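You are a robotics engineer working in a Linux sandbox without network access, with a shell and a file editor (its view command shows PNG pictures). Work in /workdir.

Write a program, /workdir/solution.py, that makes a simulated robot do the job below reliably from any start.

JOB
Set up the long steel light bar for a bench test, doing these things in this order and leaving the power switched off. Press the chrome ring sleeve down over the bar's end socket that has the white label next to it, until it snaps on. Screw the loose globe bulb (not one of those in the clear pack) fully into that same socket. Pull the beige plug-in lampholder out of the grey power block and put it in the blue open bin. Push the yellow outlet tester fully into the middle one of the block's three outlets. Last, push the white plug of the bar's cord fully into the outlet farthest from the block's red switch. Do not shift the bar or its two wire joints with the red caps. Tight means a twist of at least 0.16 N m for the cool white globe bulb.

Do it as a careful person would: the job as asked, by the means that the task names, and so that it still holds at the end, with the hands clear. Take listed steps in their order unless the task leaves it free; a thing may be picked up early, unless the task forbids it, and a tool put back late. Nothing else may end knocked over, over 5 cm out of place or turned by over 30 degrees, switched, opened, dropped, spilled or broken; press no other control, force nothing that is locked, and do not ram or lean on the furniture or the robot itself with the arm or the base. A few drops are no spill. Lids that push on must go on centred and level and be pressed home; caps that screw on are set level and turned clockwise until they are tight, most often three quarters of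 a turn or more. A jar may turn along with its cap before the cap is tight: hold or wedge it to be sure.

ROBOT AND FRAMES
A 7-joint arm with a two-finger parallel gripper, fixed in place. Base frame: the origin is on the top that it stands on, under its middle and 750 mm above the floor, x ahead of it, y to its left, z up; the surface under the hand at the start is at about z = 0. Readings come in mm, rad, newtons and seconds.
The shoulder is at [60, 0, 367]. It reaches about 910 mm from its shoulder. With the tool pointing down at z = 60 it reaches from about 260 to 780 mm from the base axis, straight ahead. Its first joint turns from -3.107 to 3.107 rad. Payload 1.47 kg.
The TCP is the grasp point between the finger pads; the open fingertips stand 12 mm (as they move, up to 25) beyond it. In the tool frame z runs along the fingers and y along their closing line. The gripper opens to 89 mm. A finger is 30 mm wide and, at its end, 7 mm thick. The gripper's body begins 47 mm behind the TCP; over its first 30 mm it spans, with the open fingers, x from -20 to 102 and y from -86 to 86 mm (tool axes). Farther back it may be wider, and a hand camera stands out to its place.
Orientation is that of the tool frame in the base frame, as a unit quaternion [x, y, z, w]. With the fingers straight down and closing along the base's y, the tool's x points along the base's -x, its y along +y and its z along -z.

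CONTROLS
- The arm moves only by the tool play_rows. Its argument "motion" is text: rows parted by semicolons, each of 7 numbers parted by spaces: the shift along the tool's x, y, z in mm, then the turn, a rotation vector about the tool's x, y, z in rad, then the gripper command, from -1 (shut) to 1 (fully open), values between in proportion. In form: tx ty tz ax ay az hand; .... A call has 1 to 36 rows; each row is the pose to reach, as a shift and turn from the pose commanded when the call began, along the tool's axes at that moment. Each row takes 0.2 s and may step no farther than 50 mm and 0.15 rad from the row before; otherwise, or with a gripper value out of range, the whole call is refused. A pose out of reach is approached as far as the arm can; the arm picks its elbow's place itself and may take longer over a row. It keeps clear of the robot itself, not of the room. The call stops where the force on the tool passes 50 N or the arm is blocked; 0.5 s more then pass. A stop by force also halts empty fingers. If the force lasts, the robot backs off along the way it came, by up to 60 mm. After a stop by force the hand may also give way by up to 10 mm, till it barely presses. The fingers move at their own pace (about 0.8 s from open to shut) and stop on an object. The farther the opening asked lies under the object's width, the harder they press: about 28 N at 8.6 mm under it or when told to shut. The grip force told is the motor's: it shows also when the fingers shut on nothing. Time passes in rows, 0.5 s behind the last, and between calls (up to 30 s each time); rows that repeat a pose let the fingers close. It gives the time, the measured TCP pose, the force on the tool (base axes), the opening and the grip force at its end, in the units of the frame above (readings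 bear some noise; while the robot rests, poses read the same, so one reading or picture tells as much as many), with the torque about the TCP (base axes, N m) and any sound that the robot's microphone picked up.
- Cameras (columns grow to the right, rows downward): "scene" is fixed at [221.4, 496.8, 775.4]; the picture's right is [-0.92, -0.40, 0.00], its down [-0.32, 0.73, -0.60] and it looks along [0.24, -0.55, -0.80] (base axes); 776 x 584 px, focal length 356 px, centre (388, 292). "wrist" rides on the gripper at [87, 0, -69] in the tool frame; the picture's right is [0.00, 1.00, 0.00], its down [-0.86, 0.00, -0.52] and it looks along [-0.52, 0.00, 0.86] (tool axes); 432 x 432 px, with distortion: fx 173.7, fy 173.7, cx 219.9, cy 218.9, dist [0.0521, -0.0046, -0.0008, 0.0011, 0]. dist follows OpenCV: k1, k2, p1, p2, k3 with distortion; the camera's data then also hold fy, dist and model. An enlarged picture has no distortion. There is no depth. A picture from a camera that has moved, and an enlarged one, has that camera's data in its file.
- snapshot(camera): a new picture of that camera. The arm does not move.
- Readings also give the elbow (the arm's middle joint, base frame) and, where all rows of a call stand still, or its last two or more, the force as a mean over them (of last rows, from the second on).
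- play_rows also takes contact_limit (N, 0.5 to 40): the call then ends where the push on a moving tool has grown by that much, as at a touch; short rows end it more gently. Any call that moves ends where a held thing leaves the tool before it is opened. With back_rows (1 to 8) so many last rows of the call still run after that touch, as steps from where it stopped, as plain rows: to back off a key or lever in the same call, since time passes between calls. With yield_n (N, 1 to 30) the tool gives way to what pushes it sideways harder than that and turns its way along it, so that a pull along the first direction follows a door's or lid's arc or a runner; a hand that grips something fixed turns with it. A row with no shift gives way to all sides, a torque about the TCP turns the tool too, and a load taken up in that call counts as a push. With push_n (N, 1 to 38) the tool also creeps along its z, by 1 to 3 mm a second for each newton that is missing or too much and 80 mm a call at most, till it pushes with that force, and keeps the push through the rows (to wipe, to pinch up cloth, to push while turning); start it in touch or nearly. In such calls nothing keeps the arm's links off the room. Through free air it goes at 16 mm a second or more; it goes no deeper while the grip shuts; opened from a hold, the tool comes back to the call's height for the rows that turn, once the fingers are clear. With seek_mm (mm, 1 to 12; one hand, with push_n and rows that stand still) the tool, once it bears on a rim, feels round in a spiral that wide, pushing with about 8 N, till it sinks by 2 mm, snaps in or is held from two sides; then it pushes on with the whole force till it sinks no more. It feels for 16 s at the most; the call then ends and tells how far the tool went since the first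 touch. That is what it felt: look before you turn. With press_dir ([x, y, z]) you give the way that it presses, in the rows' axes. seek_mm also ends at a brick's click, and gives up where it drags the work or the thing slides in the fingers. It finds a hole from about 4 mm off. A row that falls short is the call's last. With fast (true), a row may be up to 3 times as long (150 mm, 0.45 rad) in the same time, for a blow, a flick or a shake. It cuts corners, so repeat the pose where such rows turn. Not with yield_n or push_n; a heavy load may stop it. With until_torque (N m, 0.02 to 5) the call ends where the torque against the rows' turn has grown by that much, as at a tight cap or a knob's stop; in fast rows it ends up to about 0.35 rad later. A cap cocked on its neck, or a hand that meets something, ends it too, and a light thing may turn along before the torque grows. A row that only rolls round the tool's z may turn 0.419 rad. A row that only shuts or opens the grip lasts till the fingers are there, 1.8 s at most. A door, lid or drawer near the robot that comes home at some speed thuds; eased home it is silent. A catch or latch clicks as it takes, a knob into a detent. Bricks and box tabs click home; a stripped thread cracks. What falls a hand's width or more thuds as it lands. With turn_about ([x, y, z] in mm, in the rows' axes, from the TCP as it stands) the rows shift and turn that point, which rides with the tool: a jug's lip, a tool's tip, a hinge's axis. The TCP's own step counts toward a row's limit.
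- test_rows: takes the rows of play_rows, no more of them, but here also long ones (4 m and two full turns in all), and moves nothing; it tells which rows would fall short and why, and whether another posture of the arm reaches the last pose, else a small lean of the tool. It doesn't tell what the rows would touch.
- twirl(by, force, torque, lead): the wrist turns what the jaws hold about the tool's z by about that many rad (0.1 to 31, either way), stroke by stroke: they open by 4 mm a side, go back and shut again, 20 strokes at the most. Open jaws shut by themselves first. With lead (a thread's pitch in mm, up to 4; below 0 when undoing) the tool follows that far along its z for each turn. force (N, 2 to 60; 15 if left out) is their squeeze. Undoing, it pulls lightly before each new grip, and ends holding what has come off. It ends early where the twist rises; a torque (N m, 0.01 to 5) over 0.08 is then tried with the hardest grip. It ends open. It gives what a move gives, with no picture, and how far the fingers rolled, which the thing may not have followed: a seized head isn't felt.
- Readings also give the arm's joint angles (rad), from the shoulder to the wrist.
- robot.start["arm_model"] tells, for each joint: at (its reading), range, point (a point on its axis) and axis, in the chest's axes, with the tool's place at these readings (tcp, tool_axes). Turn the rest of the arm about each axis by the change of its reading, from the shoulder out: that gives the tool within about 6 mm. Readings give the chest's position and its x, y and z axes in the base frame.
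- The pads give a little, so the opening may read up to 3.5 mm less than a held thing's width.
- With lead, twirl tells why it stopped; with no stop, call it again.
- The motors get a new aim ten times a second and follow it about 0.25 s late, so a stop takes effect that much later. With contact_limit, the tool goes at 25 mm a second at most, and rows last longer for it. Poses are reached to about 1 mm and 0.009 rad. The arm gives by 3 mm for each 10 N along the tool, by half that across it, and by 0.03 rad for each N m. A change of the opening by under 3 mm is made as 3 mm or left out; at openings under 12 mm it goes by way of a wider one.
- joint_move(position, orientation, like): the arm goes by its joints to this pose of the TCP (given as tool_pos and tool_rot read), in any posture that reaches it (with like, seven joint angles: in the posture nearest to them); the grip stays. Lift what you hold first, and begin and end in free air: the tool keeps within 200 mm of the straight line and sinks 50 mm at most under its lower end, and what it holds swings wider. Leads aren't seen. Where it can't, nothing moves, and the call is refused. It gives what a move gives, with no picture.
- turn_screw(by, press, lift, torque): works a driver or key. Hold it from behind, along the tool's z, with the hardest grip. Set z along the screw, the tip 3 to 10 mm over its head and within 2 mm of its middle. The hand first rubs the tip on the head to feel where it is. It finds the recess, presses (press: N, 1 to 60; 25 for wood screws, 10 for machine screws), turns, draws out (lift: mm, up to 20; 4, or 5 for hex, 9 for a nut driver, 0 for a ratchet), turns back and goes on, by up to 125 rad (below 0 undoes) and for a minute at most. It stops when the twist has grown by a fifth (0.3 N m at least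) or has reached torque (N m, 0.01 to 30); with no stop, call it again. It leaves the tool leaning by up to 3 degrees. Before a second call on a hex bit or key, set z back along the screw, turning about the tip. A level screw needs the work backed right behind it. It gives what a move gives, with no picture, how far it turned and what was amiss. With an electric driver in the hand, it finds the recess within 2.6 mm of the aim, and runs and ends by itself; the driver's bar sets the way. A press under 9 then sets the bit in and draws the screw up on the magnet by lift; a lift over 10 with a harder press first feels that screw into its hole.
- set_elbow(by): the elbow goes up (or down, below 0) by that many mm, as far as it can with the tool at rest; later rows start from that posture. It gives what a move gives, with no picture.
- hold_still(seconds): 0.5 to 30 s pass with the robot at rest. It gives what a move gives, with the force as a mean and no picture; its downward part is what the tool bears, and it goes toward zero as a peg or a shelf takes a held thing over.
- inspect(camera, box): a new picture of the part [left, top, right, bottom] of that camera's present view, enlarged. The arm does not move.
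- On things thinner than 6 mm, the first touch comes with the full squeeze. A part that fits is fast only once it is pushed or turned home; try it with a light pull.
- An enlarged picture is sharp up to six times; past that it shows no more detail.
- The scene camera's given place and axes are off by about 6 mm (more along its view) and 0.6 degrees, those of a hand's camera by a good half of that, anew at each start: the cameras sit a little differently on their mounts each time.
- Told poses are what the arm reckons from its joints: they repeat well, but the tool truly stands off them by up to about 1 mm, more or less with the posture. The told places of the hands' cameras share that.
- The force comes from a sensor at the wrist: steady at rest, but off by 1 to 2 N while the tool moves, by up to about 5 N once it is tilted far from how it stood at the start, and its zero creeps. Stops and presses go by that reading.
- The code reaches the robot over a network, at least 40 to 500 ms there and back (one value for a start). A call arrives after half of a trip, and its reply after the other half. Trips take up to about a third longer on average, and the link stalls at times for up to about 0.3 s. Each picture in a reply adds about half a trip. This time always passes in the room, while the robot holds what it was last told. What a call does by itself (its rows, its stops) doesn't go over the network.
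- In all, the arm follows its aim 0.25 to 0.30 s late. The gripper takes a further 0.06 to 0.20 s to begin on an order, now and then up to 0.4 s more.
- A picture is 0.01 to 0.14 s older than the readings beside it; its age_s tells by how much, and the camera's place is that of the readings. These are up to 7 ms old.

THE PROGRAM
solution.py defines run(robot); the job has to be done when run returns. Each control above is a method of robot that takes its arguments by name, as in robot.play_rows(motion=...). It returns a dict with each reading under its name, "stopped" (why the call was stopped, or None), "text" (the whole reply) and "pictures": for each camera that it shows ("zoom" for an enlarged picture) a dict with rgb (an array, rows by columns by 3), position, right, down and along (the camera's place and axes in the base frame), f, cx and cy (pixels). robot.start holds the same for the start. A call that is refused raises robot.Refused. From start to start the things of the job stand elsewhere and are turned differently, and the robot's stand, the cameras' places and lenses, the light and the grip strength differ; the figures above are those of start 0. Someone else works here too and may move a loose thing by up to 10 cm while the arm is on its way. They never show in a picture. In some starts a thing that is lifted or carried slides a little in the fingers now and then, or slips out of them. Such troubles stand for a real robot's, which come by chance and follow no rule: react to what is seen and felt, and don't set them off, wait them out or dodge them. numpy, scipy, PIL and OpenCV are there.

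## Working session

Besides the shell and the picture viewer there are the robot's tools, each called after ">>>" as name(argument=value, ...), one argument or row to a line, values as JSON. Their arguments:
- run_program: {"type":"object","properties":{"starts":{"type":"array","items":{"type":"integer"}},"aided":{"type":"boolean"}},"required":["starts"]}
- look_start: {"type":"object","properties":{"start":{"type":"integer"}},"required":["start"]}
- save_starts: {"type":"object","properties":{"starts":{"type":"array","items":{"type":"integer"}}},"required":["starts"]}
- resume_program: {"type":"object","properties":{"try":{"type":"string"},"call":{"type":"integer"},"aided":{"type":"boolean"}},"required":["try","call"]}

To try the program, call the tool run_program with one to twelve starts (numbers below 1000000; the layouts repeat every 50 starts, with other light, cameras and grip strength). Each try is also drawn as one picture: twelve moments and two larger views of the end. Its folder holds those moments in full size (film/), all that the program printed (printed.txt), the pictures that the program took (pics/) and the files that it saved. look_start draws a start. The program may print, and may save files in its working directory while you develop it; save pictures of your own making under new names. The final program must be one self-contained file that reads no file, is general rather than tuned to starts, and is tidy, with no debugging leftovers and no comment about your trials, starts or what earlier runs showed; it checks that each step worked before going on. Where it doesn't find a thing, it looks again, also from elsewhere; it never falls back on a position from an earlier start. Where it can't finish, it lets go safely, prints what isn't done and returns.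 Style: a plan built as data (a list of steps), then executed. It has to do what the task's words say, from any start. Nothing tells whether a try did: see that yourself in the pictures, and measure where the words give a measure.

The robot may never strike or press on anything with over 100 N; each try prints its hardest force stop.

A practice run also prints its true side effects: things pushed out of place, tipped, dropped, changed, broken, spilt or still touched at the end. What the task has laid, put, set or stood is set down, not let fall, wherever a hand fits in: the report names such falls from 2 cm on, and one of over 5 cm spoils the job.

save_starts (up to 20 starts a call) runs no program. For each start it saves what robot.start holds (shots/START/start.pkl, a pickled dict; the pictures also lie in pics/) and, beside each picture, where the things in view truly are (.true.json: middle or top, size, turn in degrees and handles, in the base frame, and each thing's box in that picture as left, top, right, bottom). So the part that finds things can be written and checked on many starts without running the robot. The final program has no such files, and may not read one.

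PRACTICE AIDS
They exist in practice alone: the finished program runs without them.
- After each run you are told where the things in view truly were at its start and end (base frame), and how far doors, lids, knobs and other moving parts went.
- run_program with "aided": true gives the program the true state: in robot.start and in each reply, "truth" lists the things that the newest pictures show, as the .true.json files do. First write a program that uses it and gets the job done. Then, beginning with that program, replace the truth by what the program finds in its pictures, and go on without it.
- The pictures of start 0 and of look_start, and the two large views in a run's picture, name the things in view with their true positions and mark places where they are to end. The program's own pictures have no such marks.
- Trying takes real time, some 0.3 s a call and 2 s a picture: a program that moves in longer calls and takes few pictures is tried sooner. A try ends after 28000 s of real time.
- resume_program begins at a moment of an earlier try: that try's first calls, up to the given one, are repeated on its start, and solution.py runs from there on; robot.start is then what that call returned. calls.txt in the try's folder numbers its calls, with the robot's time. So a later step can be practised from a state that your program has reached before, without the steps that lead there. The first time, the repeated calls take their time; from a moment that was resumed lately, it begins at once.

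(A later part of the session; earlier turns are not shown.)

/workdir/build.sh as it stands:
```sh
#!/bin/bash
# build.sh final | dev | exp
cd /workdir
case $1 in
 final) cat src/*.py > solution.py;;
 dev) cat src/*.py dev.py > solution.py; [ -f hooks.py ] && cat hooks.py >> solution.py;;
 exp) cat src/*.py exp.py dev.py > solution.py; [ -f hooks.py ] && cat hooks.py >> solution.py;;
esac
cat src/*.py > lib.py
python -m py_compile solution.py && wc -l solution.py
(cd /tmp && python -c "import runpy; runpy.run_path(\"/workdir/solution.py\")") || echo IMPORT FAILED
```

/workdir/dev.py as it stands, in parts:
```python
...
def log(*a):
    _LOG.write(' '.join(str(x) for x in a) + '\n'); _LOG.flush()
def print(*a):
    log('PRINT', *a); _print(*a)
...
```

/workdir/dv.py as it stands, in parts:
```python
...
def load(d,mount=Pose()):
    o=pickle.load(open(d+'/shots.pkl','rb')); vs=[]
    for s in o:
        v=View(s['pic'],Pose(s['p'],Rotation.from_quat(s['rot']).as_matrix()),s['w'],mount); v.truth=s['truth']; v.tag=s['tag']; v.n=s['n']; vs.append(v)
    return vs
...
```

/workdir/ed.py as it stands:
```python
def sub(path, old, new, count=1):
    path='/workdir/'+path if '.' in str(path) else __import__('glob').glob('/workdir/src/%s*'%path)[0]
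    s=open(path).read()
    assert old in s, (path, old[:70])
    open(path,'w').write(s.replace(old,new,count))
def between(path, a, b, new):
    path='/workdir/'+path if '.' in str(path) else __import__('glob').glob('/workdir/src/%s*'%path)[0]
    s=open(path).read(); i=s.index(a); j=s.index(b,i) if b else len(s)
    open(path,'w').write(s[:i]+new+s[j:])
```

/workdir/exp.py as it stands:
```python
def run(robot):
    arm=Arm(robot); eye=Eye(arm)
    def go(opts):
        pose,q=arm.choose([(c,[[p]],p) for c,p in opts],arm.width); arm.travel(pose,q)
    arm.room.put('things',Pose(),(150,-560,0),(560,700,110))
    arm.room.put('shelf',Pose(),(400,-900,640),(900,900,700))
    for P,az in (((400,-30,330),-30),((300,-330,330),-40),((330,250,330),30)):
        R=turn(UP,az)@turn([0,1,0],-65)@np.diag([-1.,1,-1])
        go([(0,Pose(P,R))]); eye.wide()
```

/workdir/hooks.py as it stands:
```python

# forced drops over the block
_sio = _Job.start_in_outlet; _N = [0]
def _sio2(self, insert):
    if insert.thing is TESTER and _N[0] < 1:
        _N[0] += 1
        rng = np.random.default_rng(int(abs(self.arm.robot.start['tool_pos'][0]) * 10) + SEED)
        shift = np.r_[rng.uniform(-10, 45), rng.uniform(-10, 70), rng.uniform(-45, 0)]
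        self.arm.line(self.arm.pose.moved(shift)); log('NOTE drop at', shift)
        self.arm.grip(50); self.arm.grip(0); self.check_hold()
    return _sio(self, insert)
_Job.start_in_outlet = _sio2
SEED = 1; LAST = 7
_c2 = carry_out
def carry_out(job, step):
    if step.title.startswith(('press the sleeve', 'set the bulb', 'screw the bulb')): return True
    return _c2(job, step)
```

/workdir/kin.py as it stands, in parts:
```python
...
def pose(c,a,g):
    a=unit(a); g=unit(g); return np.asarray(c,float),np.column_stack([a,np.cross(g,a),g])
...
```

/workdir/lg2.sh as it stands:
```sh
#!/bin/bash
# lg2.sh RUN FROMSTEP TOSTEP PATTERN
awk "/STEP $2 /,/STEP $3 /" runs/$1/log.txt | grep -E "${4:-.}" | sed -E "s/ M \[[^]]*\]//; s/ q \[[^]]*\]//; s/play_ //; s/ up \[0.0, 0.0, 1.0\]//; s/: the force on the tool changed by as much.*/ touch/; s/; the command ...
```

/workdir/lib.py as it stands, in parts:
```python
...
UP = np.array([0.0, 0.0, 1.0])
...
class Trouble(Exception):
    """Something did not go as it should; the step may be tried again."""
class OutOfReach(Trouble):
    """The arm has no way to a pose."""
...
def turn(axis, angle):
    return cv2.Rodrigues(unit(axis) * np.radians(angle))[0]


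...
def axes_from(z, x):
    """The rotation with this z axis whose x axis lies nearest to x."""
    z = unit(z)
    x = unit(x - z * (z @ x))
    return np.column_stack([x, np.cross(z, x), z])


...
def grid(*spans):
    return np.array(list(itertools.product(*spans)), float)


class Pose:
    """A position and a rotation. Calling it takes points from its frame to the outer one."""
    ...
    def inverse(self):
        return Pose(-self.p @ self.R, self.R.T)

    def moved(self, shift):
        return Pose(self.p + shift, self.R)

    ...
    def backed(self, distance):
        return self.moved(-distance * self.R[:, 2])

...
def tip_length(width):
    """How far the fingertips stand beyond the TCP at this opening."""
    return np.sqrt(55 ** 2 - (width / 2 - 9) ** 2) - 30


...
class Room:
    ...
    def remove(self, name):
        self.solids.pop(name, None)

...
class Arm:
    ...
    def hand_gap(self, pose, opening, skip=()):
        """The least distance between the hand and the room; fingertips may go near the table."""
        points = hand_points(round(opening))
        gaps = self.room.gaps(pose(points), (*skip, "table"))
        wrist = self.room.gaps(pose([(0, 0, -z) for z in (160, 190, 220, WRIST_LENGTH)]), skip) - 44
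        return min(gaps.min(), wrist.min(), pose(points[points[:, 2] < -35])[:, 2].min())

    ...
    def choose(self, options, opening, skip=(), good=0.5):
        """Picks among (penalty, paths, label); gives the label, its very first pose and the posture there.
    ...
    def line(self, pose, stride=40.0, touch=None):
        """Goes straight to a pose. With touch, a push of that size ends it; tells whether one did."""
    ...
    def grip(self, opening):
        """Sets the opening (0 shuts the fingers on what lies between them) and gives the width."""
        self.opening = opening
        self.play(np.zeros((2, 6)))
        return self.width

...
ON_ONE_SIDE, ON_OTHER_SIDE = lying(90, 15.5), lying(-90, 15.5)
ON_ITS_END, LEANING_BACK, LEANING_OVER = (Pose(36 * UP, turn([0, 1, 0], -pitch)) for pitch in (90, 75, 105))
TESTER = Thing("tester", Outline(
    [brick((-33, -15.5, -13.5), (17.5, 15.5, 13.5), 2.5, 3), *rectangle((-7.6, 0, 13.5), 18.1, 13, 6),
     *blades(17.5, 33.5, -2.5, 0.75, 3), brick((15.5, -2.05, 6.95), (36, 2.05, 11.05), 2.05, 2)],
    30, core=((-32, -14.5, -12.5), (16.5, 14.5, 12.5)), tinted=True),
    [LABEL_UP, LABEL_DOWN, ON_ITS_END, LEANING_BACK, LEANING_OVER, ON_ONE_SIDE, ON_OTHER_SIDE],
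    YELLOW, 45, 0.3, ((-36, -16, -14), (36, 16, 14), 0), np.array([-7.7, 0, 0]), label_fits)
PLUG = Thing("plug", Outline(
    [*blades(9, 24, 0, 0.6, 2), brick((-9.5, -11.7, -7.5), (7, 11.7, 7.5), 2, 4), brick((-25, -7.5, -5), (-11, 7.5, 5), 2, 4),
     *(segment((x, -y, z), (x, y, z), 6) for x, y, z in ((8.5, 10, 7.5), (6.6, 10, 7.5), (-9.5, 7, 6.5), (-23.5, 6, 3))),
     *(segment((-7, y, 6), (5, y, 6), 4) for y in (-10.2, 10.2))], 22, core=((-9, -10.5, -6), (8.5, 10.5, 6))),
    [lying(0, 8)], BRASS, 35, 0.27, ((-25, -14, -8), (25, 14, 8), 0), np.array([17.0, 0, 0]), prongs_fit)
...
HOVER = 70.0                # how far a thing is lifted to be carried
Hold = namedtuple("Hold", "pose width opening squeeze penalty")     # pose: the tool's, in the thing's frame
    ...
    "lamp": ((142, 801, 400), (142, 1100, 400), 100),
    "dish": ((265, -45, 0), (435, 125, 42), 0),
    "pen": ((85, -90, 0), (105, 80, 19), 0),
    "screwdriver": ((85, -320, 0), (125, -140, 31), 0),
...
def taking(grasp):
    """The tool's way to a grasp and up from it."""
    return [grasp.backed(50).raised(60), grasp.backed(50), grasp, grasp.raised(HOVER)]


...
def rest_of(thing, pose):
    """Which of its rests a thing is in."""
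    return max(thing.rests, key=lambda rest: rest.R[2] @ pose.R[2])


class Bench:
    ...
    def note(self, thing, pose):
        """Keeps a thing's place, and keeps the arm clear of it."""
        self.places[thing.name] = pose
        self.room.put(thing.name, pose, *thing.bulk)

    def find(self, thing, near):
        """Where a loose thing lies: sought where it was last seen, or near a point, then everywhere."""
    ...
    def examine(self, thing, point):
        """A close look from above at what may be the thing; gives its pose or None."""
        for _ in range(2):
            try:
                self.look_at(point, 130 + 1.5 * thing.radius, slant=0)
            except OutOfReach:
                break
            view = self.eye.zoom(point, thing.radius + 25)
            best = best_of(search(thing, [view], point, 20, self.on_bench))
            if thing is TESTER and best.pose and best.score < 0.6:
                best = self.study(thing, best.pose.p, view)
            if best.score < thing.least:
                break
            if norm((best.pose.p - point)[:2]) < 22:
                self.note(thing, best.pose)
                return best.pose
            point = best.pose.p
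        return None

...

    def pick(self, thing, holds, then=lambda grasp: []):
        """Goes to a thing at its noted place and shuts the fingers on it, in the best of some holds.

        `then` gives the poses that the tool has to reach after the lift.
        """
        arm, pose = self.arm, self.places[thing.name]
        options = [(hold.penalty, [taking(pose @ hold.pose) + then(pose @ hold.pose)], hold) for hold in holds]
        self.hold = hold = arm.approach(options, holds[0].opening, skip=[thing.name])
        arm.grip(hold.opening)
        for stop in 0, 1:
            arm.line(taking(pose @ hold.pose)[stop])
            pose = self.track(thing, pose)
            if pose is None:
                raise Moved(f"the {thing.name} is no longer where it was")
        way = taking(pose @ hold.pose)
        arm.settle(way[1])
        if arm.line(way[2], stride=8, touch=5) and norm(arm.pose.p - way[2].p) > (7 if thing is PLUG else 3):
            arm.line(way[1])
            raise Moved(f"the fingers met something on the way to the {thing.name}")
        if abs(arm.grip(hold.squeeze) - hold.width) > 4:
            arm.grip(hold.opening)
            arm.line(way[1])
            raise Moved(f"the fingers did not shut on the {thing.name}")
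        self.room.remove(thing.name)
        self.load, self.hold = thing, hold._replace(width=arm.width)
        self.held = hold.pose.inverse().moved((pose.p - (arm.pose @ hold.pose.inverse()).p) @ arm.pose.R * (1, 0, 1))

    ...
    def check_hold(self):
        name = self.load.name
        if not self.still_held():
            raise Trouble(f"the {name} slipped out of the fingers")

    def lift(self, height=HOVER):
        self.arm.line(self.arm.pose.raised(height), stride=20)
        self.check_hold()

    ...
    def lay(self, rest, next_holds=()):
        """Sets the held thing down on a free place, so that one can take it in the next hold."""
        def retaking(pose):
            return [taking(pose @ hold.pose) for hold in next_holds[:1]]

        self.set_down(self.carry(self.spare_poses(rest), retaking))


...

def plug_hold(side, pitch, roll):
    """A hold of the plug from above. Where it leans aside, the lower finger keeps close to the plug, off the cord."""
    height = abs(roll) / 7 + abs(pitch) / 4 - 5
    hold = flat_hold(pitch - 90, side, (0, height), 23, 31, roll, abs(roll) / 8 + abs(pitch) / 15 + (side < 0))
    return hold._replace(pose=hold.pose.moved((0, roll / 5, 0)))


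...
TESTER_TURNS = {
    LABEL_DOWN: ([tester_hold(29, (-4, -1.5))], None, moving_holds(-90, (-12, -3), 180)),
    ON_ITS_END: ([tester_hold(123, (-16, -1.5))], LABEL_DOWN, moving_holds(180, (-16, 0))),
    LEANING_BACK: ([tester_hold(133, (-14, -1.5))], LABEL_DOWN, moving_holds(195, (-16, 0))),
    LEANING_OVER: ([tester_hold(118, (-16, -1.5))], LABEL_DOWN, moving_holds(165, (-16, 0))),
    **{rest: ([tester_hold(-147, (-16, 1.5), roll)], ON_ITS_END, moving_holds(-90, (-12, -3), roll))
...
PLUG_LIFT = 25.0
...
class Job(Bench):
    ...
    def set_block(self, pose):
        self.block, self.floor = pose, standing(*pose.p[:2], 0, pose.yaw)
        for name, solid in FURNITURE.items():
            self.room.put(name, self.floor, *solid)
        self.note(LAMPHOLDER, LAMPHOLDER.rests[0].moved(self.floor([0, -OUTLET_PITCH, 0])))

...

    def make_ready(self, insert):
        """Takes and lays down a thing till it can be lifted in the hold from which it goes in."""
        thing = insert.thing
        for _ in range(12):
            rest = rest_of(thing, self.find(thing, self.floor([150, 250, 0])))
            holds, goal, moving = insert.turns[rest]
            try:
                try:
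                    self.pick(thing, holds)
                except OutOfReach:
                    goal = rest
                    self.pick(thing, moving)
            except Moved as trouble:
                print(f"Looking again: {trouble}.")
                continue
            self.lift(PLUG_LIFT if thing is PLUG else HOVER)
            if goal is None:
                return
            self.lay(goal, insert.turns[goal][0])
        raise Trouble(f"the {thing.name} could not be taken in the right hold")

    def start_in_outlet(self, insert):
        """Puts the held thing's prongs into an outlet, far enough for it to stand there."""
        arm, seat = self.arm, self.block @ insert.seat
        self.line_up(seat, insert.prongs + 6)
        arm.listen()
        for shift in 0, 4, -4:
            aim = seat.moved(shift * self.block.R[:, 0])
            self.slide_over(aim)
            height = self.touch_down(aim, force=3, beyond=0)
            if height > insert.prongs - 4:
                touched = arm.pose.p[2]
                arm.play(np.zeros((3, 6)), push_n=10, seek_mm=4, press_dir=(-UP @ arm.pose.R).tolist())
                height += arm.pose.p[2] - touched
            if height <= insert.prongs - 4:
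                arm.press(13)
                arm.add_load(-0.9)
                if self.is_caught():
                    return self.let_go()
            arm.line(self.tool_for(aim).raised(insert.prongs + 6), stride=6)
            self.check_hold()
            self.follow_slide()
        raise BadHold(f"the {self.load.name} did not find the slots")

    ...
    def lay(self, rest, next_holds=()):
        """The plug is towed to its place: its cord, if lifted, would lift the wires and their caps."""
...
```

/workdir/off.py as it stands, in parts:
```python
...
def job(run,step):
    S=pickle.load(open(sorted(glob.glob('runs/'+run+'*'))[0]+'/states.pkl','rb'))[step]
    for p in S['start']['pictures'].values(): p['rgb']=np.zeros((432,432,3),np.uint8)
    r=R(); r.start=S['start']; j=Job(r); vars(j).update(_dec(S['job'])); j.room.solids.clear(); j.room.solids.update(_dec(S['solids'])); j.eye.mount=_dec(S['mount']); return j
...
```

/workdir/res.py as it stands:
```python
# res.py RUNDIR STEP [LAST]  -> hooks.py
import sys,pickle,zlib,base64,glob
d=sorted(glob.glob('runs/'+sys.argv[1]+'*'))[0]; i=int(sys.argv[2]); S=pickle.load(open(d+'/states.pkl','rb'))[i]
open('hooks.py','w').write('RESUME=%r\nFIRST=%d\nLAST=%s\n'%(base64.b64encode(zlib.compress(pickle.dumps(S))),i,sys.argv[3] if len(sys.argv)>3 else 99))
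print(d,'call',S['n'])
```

View /workdir/v/s.png

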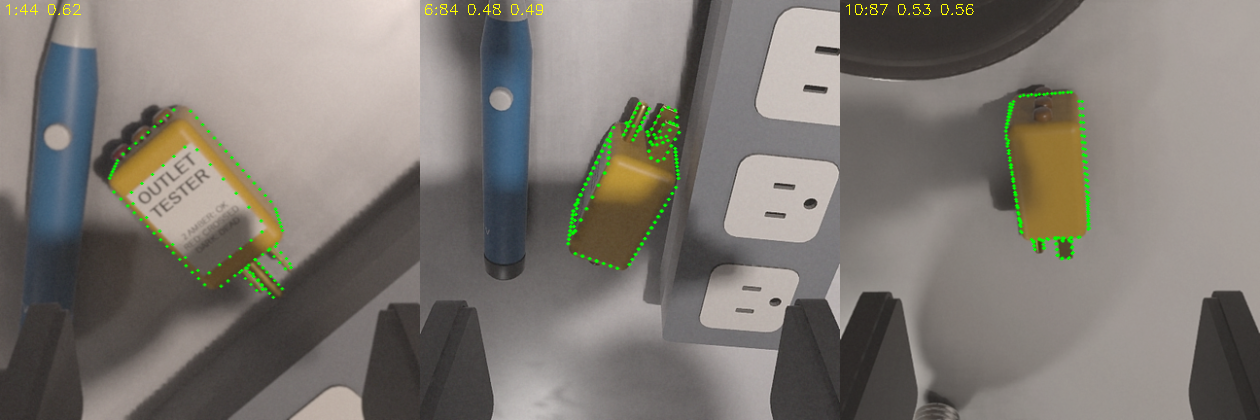

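```bash
cd /workdir && python - <<'E'
from ed import *
sub(5,'''    "dish": ((265, -45, 0), (435, 125, 42), 0),
''','''    "dish": ((265, 5, 0), (435, 75, 42), 0),
    "dish, across": ((315, -45, 0), (385, 125, 42), 0),
    "dish, between": ((283, -27, 0), (417, 107, 42), 0),
''')
sub(5,"def pick(self, thing, holds, then=lambda grasp: []):","def pick(self, thing, holds, then=lambda grasp: [], skip=()):")
sub(5,"skip=[thing.name])","[thing.name, *skip])")
sub(6,'''def plug_hold(''','''def tight_holds(pose, axis):
    """Holds from above, across one of its axes, for a tester that has fallen in among other things."""
    width, across, holds = (71, 31, 27)[axis], pose.R[:, axis], []
    middle = pose(TESTER.spot * (axis > 0))
    if abs(across[2]) < 0.7:
        for side, tilt, aside in grid((1, -1), (0, 20, -20), (0, 10, -10) + (20, -20, 28, -28) * (axis > 0)):
            R = axes_from(side * across, np.cross(side * across, -UP))[:, [0, 2, 1]] * (1, 1, -1)
            tool = Pose(middle + aside * R[:, 0], turn(across, tilt) @ R).backed(tip_length(width))
            holds.append(Hold(pose.inverse() @ tool, width, width + 8, 0.0, abs(tilt) / 20 + abs(aside) / 10))
    return holds


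def plug_hold(''')
between(6,"    def make_ready(self","    def start_in_outlet(",'''    def make_ready(self, insert):
        """Takes and lays down a thing till it can be lifted in the hold from which it goes in."""
        thing = insert.thing
        for _ in range(12):
            rest = rest_of(thing, self.find(thing, self.floor([150, 250, 0])))
            try:
                goal = self.take_up(insert, rest)
            except Moved as trouble:
                print(f"Looking again: {trouble}.")
                continue
            self.lift(PLUG_LIFT if thing is PLUG else HOVER)
            if goal is None:
                return
            self.lay(goal, insert.turns[goal][0])
        raise Trouble(f"the {thing.name} could not be taken in the right hold")

    def take_up(self, insert, rest):
        """Takes a thing in the most useful hold that is within reach; gives the rest to lay it in next."""
        thing, (holds, goal, moving) = insert.thing, insert.turns[rest]
        choices = [(holds, goal, []), (moving, rest, [])]
        if thing is TESTER:
            choices += [(tight_holds(self.places[thing.name], axis), rest, ["pen"]) for axis in (1, 2, 0)]
        for holds, goal, skip in choices:
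            if holds:
                with suppress(OutOfReach):
                    self.pick(thing, holds, skip=skip)
                    return goal
        raise OutOfReach(f"the {thing.name} is out of the fingers' reach")

''')
E
./build.sh dev; cat > t22.py <<'E'
from off import *
import sys
for s in (1,6,10):
    j=job('071_start%d'%s if s!=1 else '071_start1/',7)
    o=pickle.load(open('runs/071_start%d/shots.pkl'%s,'rb'))
    n,p,R,sc=o[-1]['fits'][-1]; P=Pose(p,R); j.set_block(j.block); j.room.remove('lampholder'); j.note(TESTER,P); print(s,p,R[2])
    rest=rest_of(TESTER,P); holds,goal,moving=TESTER_TURNS[rest]
    for name,hs,skip in [('turn',holds,[]),('moving',moving,[])]+[('tight%d'%a,tight_holds(P,a),['pen']) for a in (1,2,0)]:
        if not hs: continue
        assert np.linalg.det(hs[0].pose.R)>0.99
        try:
            h,_,q=j.arm.choose([(h.penalty,[taking(P@h.pose)],h) for h in hs],hs[0].opening,['tester',*skip]); g=P@h.pose; print('  ',name,'ok',g.p,g.R[:,2],h.penalty)
        except OutOfReach: print('  ',name,'no', max(j.arm.hand_gap(P@h.pose,h.opening,['tester',*skip]) for h in hs))
E
python t22.py
```

```text
1978 solution.pyTraceback (most recent call last):
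  File "/workdir/t22.py", line 4, in <module>
    j=job('071_start%d'%s if s!=1 else '071_start1/',7)
  File "/workdir/off.py", line 12, in job
    S=pickle.load(open(sorted(glob.glob('runs/'+run+'*'))[0]+'/states.pkl','rb'))[step]
                  ~~~~^^^^^^^^^^^^^^^^^^^^^^^^^^^^^^^^^^^^^^^^^^^^^^^^^^^^^^^^^^
NotADirectoryError: [Errno 20] Not a directory: 'runs/071_start1/calls.txt/states.pkl'
```

```bash
cd /workdir && sed -i "s#job('071_start%d'%s if s!=1 else '071_start1/',7)#job('071_start%d'%s,7)#" t22.py && python t22.py
```

```text
1 [ 319.12 -268.41   13.5 ] [0. 0. 1.]
   turn no -10.203651482476936
   moving no -3.0156575114299926
   tight1 ok [ 326.8  -269.08   38.11] [ 0.  0. -1.] 0.0
   tight0 no -3.9752393074299555
6 [ 292.57 -180.96   15.98] [-0.   -1.   -0.01]
   turn no -18.04290275974269
   moving no -5.689632364889967
   tight2 no 1.4960502632316235
   tight0 ok [ 307.96 -186.1    33.08] [-0.32  0.11 -0.94] 2.0
10 [477.79 -74.61  15.49] [ 0.02  1.   -0.04]
   turn ok [475.45 -70.75  30.59] [ 0.51 -0.65 -0.56] 0.0
   moving ok [486.5  -83.63  37.  ] [-0.05 -0.01 -1.  ] 0.0
   tight2 ok [483.54 -79.85  40.1 ] [-0.03 -0.03 -1.  ] 0.0
   tight0 ok [465.54 -85.26  32.58] [ 0.25  0.23 -0.94] 2.0
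```

```bash
cd /workdir && cp hooks.py hooks_drop.py && grep -A4 "NOTE drop" runs/071_start6/log.txt | cut -c1-100; grep -A4 "NOTE drop" runs/071_start1/log.txt | cut -c1-100; python res.py 071_start6 7 7; ./build.sh dev
```

```text
NOTE drop at [-0.2 53.  -7.6]
#341 play_ plug_in>_sio2>grip t722 [ 248.2 -141.8  157.7] F [ 0.  -0.4 -0.1] M [0.06, 0.03, 0.0] w 5
#342 play_ plug_in>_sio2>grip t723 [ 248.1 -141.8  157.7] F [ 0.  -0.5 -0.1] M [0.06, 0.03, 0.0] w 0
PRINT While trying to push the tester into the middle outlet: the tester slipped out of the fingers.
#343 play_ recover>line t724 [ 247.7 -141.8  169.6] F [ 0.  -0.3  0.1] M [0.04, 0.01, 0.0] w 0.0 q [
NOTE drop at [ 25.5  -6.7 -44.3]
#207 play_ plug_in>_sio2>grip t402 [ 276.9 -252.3  121. ] F [-0.4 -0.3  0.4] M [0.04, -0.09, -0.02] 
#208 play_ plug_in>_sio2>grip t404 [ 276.9 -252.3  121. ] F [-0.5 -0.5  0.3] M [0.08, -0.11, -0.04] 
PRINT While trying to push the tester into the middle outlet: the tester slipped out of the fingers.
#209 play_ recover>line t405 [ 277.  -252.5  169.9] F [-0.5 -0.7  0.1] M [0.1, -0.09, -0.06] w 0.0 q
runs/071_start6 call 65
1964 solution.py
```

>>> resume_program(
  try="071_start6",
  call=343,
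  aided=true,
)

```text
start 6: the program ran to its end; ended at 6480 s after 2039 calls; force stops 0; side effects: none; picture: runs/072_start6/film.png
truly, at the start (base frame, mm): fourth lampholder middle [279.0, 253.0, 17.0], turned to 0.0 degrees (shut -2.0, open 2.0); plug-in lampholder middle [240.0, -245.0, 53.0], turned -90.0 degrees; parts bin top [471.0, -337.0, 4.0], turned 179.0 degrees; outlet tester middle [328.0, -41.0, 14.0], turned -107.0 degrees; middle bench outlet middle [240.0, -195.0, 31.0], turned -90.0 degrees; extension cord plug middle [71.0, 370.0, 8.0], turned -91.0 degrees; left bench outlet middle [240.0, -145.0, 31.0], turned -90.0 degrees; voltage pen button middle [338.0, -214.0, 20.0], slid to -0.0 (shut 0.0, open 2.0); battery cap middle [325.0, -127.0, 10.0], turned 99.0 degrees; parts dish middle [590.0, -155.0, 21.0], turned -90.0 degrees; voltage pen middle [335.0, -200.0, 9.0], turned 99.0 degrees; cool white globe bulb middle [440.0, 100.0, 50.0], turned -90.0 degrees; parts bin middle [471.0, -337.0, 38.0], turned 179.0 degrees; test button middle [250.0, -284.0, 42.0], slid to -0.0 (shut 0.0, open 3.0); power block switch middle [240.0, -342.0, 44.0], turned to -12.0 degrees (shut -12.0, open 12.0); cross screwdriver middle [345.0, -425.0, 15.0], turned -84.0 degrees
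truly, at the end (base frame, mm): fourth lampholder middle [279.0, 253.0, 17.0], turned to 0.0 degrees (shut -2.0, open 2.0); plug-in lampholder middle [472.0, -335.0, 33.0], turned -31.0 degrees; parts bin top [471.0, -337.0, 4.0], turned 179.0 degrees; outlet tester middle [422.0, 345.0, 27.0], turned -147.0 degrees; middle bench outlet middle [240.0, -195.0, 31.0], turned -90.0 degrees; extension cord plug middle [71.0, 370.0, 8.0], turned -91.0 degrees; left bench outlet middle [240.0, -145.0, 31.0], turned -90.0 degrees; chrome socket sleeve middle [436.0, 299.0, 11.0], turned -126.0 degrees; mounting crossbar middle [375.0, 259.0, 1.0], turned -111.0 degrees; packed mirror middle [623.0, 407.0, 280.0], turned -90.0 degrees; third lampholder middle [264.0, 397.0, 17.0], turned to 0.0 degrees (shut -2.0, open 2.0); black lead middle [251.0, 412.0, 34.0]; white lead middle [244.0, 416.0, 30.0]; vanity light bar middle [257.0, 469.0, 10.0], turned -84.0 degrees; cool white globe bulb middle [440.0, 100.0, 50.0], turned -90.0 degrees; live cord tail middle [197.0, 401.0, 3.0]
truly, parts that move: fourth lampholder turns from -2 (shut) to 2 (open) degrees: 0 at the start, 0 to 0 on the way, 0 at the end; voltage pen button slides from 0 (shut) to 2 (open) mm: -0 at the start, -0 to -0 on the way, -0 at the end; test button slides from 0 (shut) to 3 (open) mm: -0 at the start, -0 to -0 on the way, -0 at the end; power block switch turns from -12 (shut) to 12 (open) degrees: -12 at the start, -12 to -12 on the way, -12 at the end; dimmer knob turns from -135 (shut) to 135 (open) degrees: 135 at the start, 135 to 135 on the way, 135 at the end; third lampholder turns from -2 (shut) to 2 (open) degrees: 0 at the start, 0 to 0 on the way, 0 at the end; second lampholder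 turns from -2 (shut) to 2 (open) degrees: 0 at the start, 0 to 0 on the way, 0 at the end; desk lamp shade turns from 0 (shut) to 30 (open) degrees: -0 at the start, -0 to -0 on the way, -0 at the end
e outlet: the tester could not be taken in the right hold.
Looking again: the tester is no longer where it was.
Looking again: the tester is no longer where it was.
Looking again: the tester is no longer where it was.
Looking again: the tester is no longer where it was.
Looking again: the tester is no longer where it was.
Looking again: the tester is no longer where it was.
Looking again: the tester is no longer where it was.
Looking again: the tester is no longer where it was.
Looking again: the tester is no longer where it was.
Looking again: the tester is no longer where it was.
Looking again: the tester is no longer where it was.
Looking again: the tester is no longer where it was.
While trying to push the tester into the middle outlet: the tester could not be taken in the right hold.
Looking again: the tester is no longer where it was.
Looking again: the tester is no longer where it was.
Looking again: the tester is no longer where it was.
Looking again: the tester is no longer where it was.
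Looking again: the tester is no longer where it was.
Looking again: the tester is no longer where it was.
Looking again: the tester is no longer where it was.
Looking again: the tester is no longer where it was.
Looking again: the tester is no longer where it was.
Looking again: the tester is no longer where it was.
Looking again: the tester is no longer where it was.
Looking again: the tester is no longer where it was.
While trying to push the tester into the middle outlet: the tester could not be taken in the right hold.
Looking again: the tester is no longer where it was.
Looking again: the tester is no longer where it was.
Looking again: the tester is no longer where it was.
Looking again: the tester is no longer where it was.
Looking again: the tester is no longer where it was.
Looking again: the tester is no longer where it was.
Looking again: the tester is no longer where it was.
Looking again: the tester is no longer where it was.
Looking again: the tester is no longer where it was.
Looking again: the tester is no longer where it was.
Looking again: the tester is no longer where it was.
Looking again: the tester is no longer where it was.
While trying to push the tester into the middle outlet: the tester could not be taken in the right hold.
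Not done: push the tester into the middle outlet; bring the plug across the bar; pay out slack cord; draw the cord halfway; pay out more cord; push the plug into the outlet farthest from the switch; take the hand away
```

```bash
cd /workdir && W=150 ./lg2.sh 072_start6 7 8 | grep -E "SEE|PRINT|ANYHOW|grip|touch" | cut -c1-150 | head -50; W=150 ./lg2.sh 071_start6 7 8 | awk '/NOTE drop/{exit} 1' | grep -E "SEE|PRINT|ANYHOW|pick>grip" | head -40
```

```text
 SEE TESTER none
 SEE TESTER 0.23 [ 211. -312.4 13.5] yaw -90 TRUE [([446, 295, 39], 156, 132)]
 SEE TESTER 0.29 [ 218.1 -242.3 15.5] yaw 93 up [0, 1, 0] TRUE [([446, 295, 39], 156, 132)]
 SEE TESTER 0.11 [ 224.2 -268.1 15.5] yaw 90 up [0, 1, 0] TRUE [([446, 295, 39], 156, 132)]
 ANYHOW 28 s
 SEE TESTER 0.22 [ 225.7 -280.4 41. ] yaw 89 up [0.02, -0.79, 0.62] TRUE [([446, 295, 39], 156, 132)]
 SEE TESTER 0.22 [ 213. -305.9 13.5] yaw -89 TRUE [([446, 295, 39], 156, 132)]
 SEE TESTER 0.22 [ 220.9 -256.3 36. ] yaw 1 up [0.97, 0, 0.26] TRUE [([446, 295, 39], 156, 132)]
 SEE TESTER 0.07 [ 219.6 -294.6 15.5] yaw -96 up [0, -1, 0] TRUE [([446, 295, 39], 156, 132)]
 ANYHOW 31 s
 SEE TESTER 0.21 [ 229.8 -272.8 30.2] yaw 127 up [-0.76, 0.32, 0.56] TRUE [([446, 295, 39], 156, 132)]
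 SEE TESTER 0.24 [448.9 290.8 36. ] yaw -43 up [0.97, 0, 0.26] TRUE [([446, 295, 39], 156, 132)]
 SEE TESTER 0.36 [432. 299.9 36. ] yaw 52 up [0.97, 0, 0.26] TRUE [([446, 295, 39], 156, 132)]
 SEE TESTER 0.17 [431.9 299.9 36. ] yaw 53 up [0.97, 0, 0.26] TRUE [([446, 295, 39], 156, 132)]
 ANYHOW 26 s
 SEE TESTER 0.54 [446.2 294.7 39.3] yaw -23 up [0.67, 0.74, 0.03] TRUE [([446, 295, 39], 156, 132)]
#110 plug_in>make_ready>take_up>pick>grip t890 [453. 293.9 161.8] F [ 0.2 -0.3 0.2] w 49.0 
 SEE TESTER 0.61 [446.3 294.6 39.3] yaw -21 up [0.67, 0.74, 0.03] TRUE [([446, 295, 39], 156, 132)]
 SEE TESTER 0.59 [445.8 294.7 39.3] yaw -22 up [0.67, 0.74, 0.03] TRUE [([446, 295, 39], 156, 132)]
#116 plug_in>make_ready>take_up>pick>grip t896 [440.1 298. 53.7] F [ 0.5 -0.1 0.1] w 27.2 
#125 plug_in>make_ready>lay>lay>set_down>touch_down>line t911 [335.3 163.3 40.7] F [ 0.4 -0.1 0.5] w 27.2 ["stopped in row 13 touch
#126 plug_in>make_ready>lay>lay>set_down>let_go>grip t913 [335.8 162.5 40.7] F [ 0.3 -0.3 0.3] w 49.0 
#129 plug_in>make_ready>find>examine>look_at>grip t916 [312.2 175.6 142.6] F [ 0.4 -0.4 0.2] w 59.8 
 SEE TESTER 0.53 [348.5 154.7 36. ] yaw 60 up [1, 0, 0] TRUE [([350, 156, 36], 150, 180)]
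 SEE TESTER 0.49 [348.7 155.2 36. ] yaw 61 up [1, 0, 0] TRUE [([350, 156, 36], 150, 180)]
 ANYHOW 20 s
 SEE TESTER 0.60 [348.9 155.3 37.2] yaw 50 up [1, 0, 0.02] TRUE [([350, 156, 36], 150, 180)]
#142 plug_in>make_ready>take_up>pick>grip t965 [380.3 212.3 120.3] F [ 0.4 -0.5 -0.1] w 52.7 
 SEE TESTER 0.73 [348.5 155.6 37.2] yaw 48 up [1, 0, 0.02] TRUE [([350, 156, 36], 150, 180)]
 SEE TESTER 0.72 [348.2 155.4 37.2] yaw 48 up [1, 0, 0.02] TRUE [([350, 156, 36], 150, 180)]
#148 plug_in>make_ready>take_up>pick>grip t971 [359.8 175. 34.1] F [ 0.6 -0.7 -0.3] w 32.0 
#156 plug_in>make_ready>lay>lay>set_down>line t983 [426.7 337.3 58.3] F [ 0.3 -0.2 0.4] w 32.0 ["stopped in row 3 touch
#157 plug_in>make_ready>lay>lay>set_down>touch_down>line t984 [426.7 337.2 58.3] F [-0.3 -0.5 0.9] w 32.0 ["stopped in row 2 touch
#158 plug_in>make_ready>lay>lay>set_down>let_go>grip t986 [426.7 337.2 58.2] F [ 0.1 -0.1 0.4] w 52.7 
 SEE TESTER 0.43 [416.9 346.7 15.5] yaw -60 up [0, 1, 0] TRUE [([422, 345, 27], -147, 117)]
 SEE TESTER 0.25 [414.8 346.4 15.5] yaw -66 up [0, 1, 0] TRUE [([422, 345, 27], -147, 117)]
 ANYHOW 23 s
 SEE TESTER 0.34 [414.8 345.3 25.4] yaw 9 up [0.95, 0.08, 0.3] TRUE [([422, 345, 27], -147, 117)]
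#179 plug_in>make_ready>take_up>pick>grip t1040 [415.1 340.4 144.6] F [ 0.2 -0.5 0. ] w 52.7 
 SEE TESTER 0.22 [412.2 343.4 25.4] yaw 19 up [0.95, 0.08, 0.3] TRUE [([422, 345, 27], -147, 117)]
PRINT Looking again: the tester is no longer where it was.
 SEE TESTER 0.44 [418.2 344.7 13.5] yaw -60 up [0, 0, -1] TRUE [([422, 345, 27], -147, 117)]
 SEE TESTER 0.25 [419.2 342.4 13.5] yaw -62 up [0, 0, -1] TRUE [([422, 345, 27], -147, 117)]
 ANYHOW 22 s
 SEE TESTER 0.32 [415.6 345. 24.4] yaw 46 up [0.97, -0.08, 0.24] TRUE [([422, 345, 27], -147, 117)]
#195 plug_in>make_ready>take_up>pick>grip t1088 [408.7 347.3 143.1] F [ 0.3 -0.3 0.1] w 52.7 
 SEE TESTER 0.21 [420.2 345.7 24.4] yaw 56 up [0.97, -0.08, 0.24] TRUE [([422, 345, 27], -147, 117)]
PRINT Looking again: the tester is no longer where it was.
 SEE TESTER 0.46 [418. 344.4 13.5] yaw -60 up [0, 0, -1] TRUE [([422, 345, 27], -147, 117)]
 SEE TESTER 0.25 [416.2 350.3 36. ] yaw 26 up [0.97, 0, 0.26] TRUE [([422, 345, 27], -147, 117)]
 SEE TESTER 0.77 [326.1 -40.6 13.5] yaw 163 TRUE [([328, -41, 14], -107, 90)]
#70 plug_in>make_ready>pick>grip t104 [337.3 -44.3 145.4] F [0. 0.1 0. ] w 52.0 
 SEE TESTER 0.78 [326.2 -40.5 13.5] yaw 163 TRUE [([328, -41, 14], -107, 90)]
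 SEE TESTER 0.77 [326.2 -41. 13.5] yaw 163 TRUE [([328, -41, 14], -107, 90)]
#76 plug_in>make_ready>pick>grip t110 [337.1 -44.4 35.1] F [-0.2 0. 0.1] w 32.0 
 SEE TESTER 0.50 [423.4 333.4 13.5] yaw 120 TRUE [([430, 335, 36], -150, 90)]
 SEE TESTER 0.21 [423.2 333.3 13.5] yaw 119 TRUE [([430, 335, 36], -150, 90)]
 ANYHOW 30 s
 SEE TESTER 0.64 [428.7 334.6 36. ] yaw 120 TRUE [([430, 335, 36], -150, 90)]
#104 plug_in>make_ready>pick>grip t185 [405.5 375.4 138.1] F [ 0. -0.4 0.3] w 52.7 
 SEE TESTER 0.69 [428.2 334.1 36. ] yaw 120 TRUE [([430, 335, 36], -150, 90)]
 SEE TESTER 0.72 [428.1 334. 36. ] yaw 120 TRUE [([430, 335, 36], -150, 90)]
#109 plug_in>make_ready>pick>grip t191 [425.5 338.1 50.7] F [-0.1 -0.3 0.4] w 32.0 
 SEE TESTER 0.38 [464.5 322.1 36. ] yaw 60 up [0.97, 0, 0.26] TRUE [([457, 325, 42], 144, 147)]
 SEE TESTER 0.15 [451.3 300.5 15.5] yaw -60 up [0, 1, 0] TRUE [([457, 325, 42], 144, 147)]
 ANYHOW 30 s
 SEE TESTER 0.51 [456.4 324.8 42.3] yaw 14 up [0.84, 0.38, 0.39] TRUE [([457, 325, 42], 144, 147)]
 SEE TESTER 0.36 [461.2 322.8 36. ] yaw 61 up [0.97, 0, -0.26] TRUE [([457, 325, 42], 144, 147)]
 SEE TESTER 0.16 [453.8 331.8 36. ] yaw 37 up [0.97, 0, 0.26] TRUE [([457, 325, 42], 144, 147)]
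 ANYHOW 26 s
 SEE TESTER 0.52 [456.1 324.6 41.9] yaw 14 up [0.84, 0.38, 0.39] TRUE [([457, 325, 42], 144, 147)]
#148 plug_in>make_ready>pick>grip t304 [454.1 285.7 153.3] F [-0.2 -0.1 0.3] w 52.7 
 SEE TESTER 0.54 [456.6 325.1 41.9] yaw 14 up [0.84, 0.38, 0.39] TRUE [([457, 325, 42], 144, 147)]
 SEE TESTER 0.63 [455.9 324.6 41.9] yaw 14 up [0.84, 0.38, 0.39] TRUE [([457, 325, 42], 144, 147)]
#154 plug_in>make_ready>pick>grip t310 [450.8 311.9 54.4] F [-1. 0.1 8.1] w 32.0 
 SEE TESTER 0.36 [461. 318.7 15.5] yaw -23 up [0, 1, 0] TRUE [([466, 322, 38], 164, 122)]
 SEE TESTER 0.17 [463.8 318.4 13.5] yaw -26 up [0, 0, -1] TRUE [([466, 322, 38], 164, 122)]
 ANYHOW 30 s
 SEE TESTER 0.52 [466.3 321.9 37.9] yaw -18 up [0.53, 0.85, 0] TRUE [([466, 322, 38], 164, 122)]
 SEE TESTER 0.47 [456. 322.6 36. ] yaw 62 up [0.97, 0, 0.26] TRUE [([466, 322, 38], 164, 122)]
 SEE TESTER 0.16 [453.7 323.8 36. ] yaw 62 up [0.97, 0, 0.26] TRUE [([466, 322, 38], 164, 122)]
 ANYHOW 28 s
 SEE TESTER 0.53 [466.6 321.7 37.8] yaw -17 up [0.53, 0.85, 0.02] TRUE [([466, 322, 38], 164, 122)]
#194 plug_in>make_ready>pick>grip t427 [421.2 337.2 151.5] F [-0.1 -0.2 0.2] w 49.0 
 SEE TESTER 0.57 [467.7 320.6 37.8] yaw -17 up [0.53, 0.85, 0.02] TRUE [([466, 322, 38], 164, 122)]
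 SEE TESTER 0.54 [470.5 319.7 37.8] yaw -17 up [0.53, 0.85, 0.02] TRUE [([466, 322, 38], 164, 122)]
#200 plug_in>make_ready>pick>grip t433 [449.8 327.4 51. ] F [-0.7 0.5 3.1] w 26.9 
 SEE TESTER 0.44 [422.2 330.2 15.5] yaw 120 up [0, -1, 0] TRUE [([430, 332, 39], 175, 90)]
 SEE TESTER 0.21 [422.6 330.6 15.5] yaw 119 up [0, 1, 0] TRUE [([430, 332, 39], 175, 90)]
 ANYHOW 29 s
```

```bash
cd /workdir && python - <<'E'
from ed import *
sub(4,"ON_ITS_END, LEANING_BACK, LEANING_OVER = (Pose(36 * UP, turn([0, 1, 0], -pitch)) for pitch in (90, 75, 105))","ON_ITS_END, LEANING_BACK, LEANING_OVER = (Pose(37 * UP, turn([0, 1, 0], -pitch)) for pitch in (90, 75, 105))")
sub(5,"if thing is TESTER and best.pose and best.score < 0.6:","if thing is TESTER and best.pose and (best.score < 0.6 or best.pose.p[2] > 20):")
sub(6,"        for _ in range(12):\n            rest","        for _ in range(9):\n            rest")
E
cat > hooks.py <<'E'

# forced drops over the block
_sio = _Job.start_in_outlet; _N = [0]
def _sio2(self, insert):
    if insert.thing is TESTER and _N[0] < 3:
        _N[0] += 1
        rng = np.random.default_rng(int(abs(self.arm.robot.start['tool_pos'][0]) * 10) + SEED + _N[0])
        shift = np.r_[rng.uniform(-10, 25), rng.uniform(-10, 50), rng.uniform(-55, -10)]
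        self.arm.line(self.arm.pose.moved(shift)); log('NOTE drop at', shift)
        self.arm.grip(50); self.arm.grip(0); self.check_hold()
    return _sio(self, insert)
_Job.start_in_outlet = _sio2
SEED = 1; LAST = 7
E
cp hooks.py hooks_drop.py; ./build.sh dev
```

```text
1974 solution.py
```

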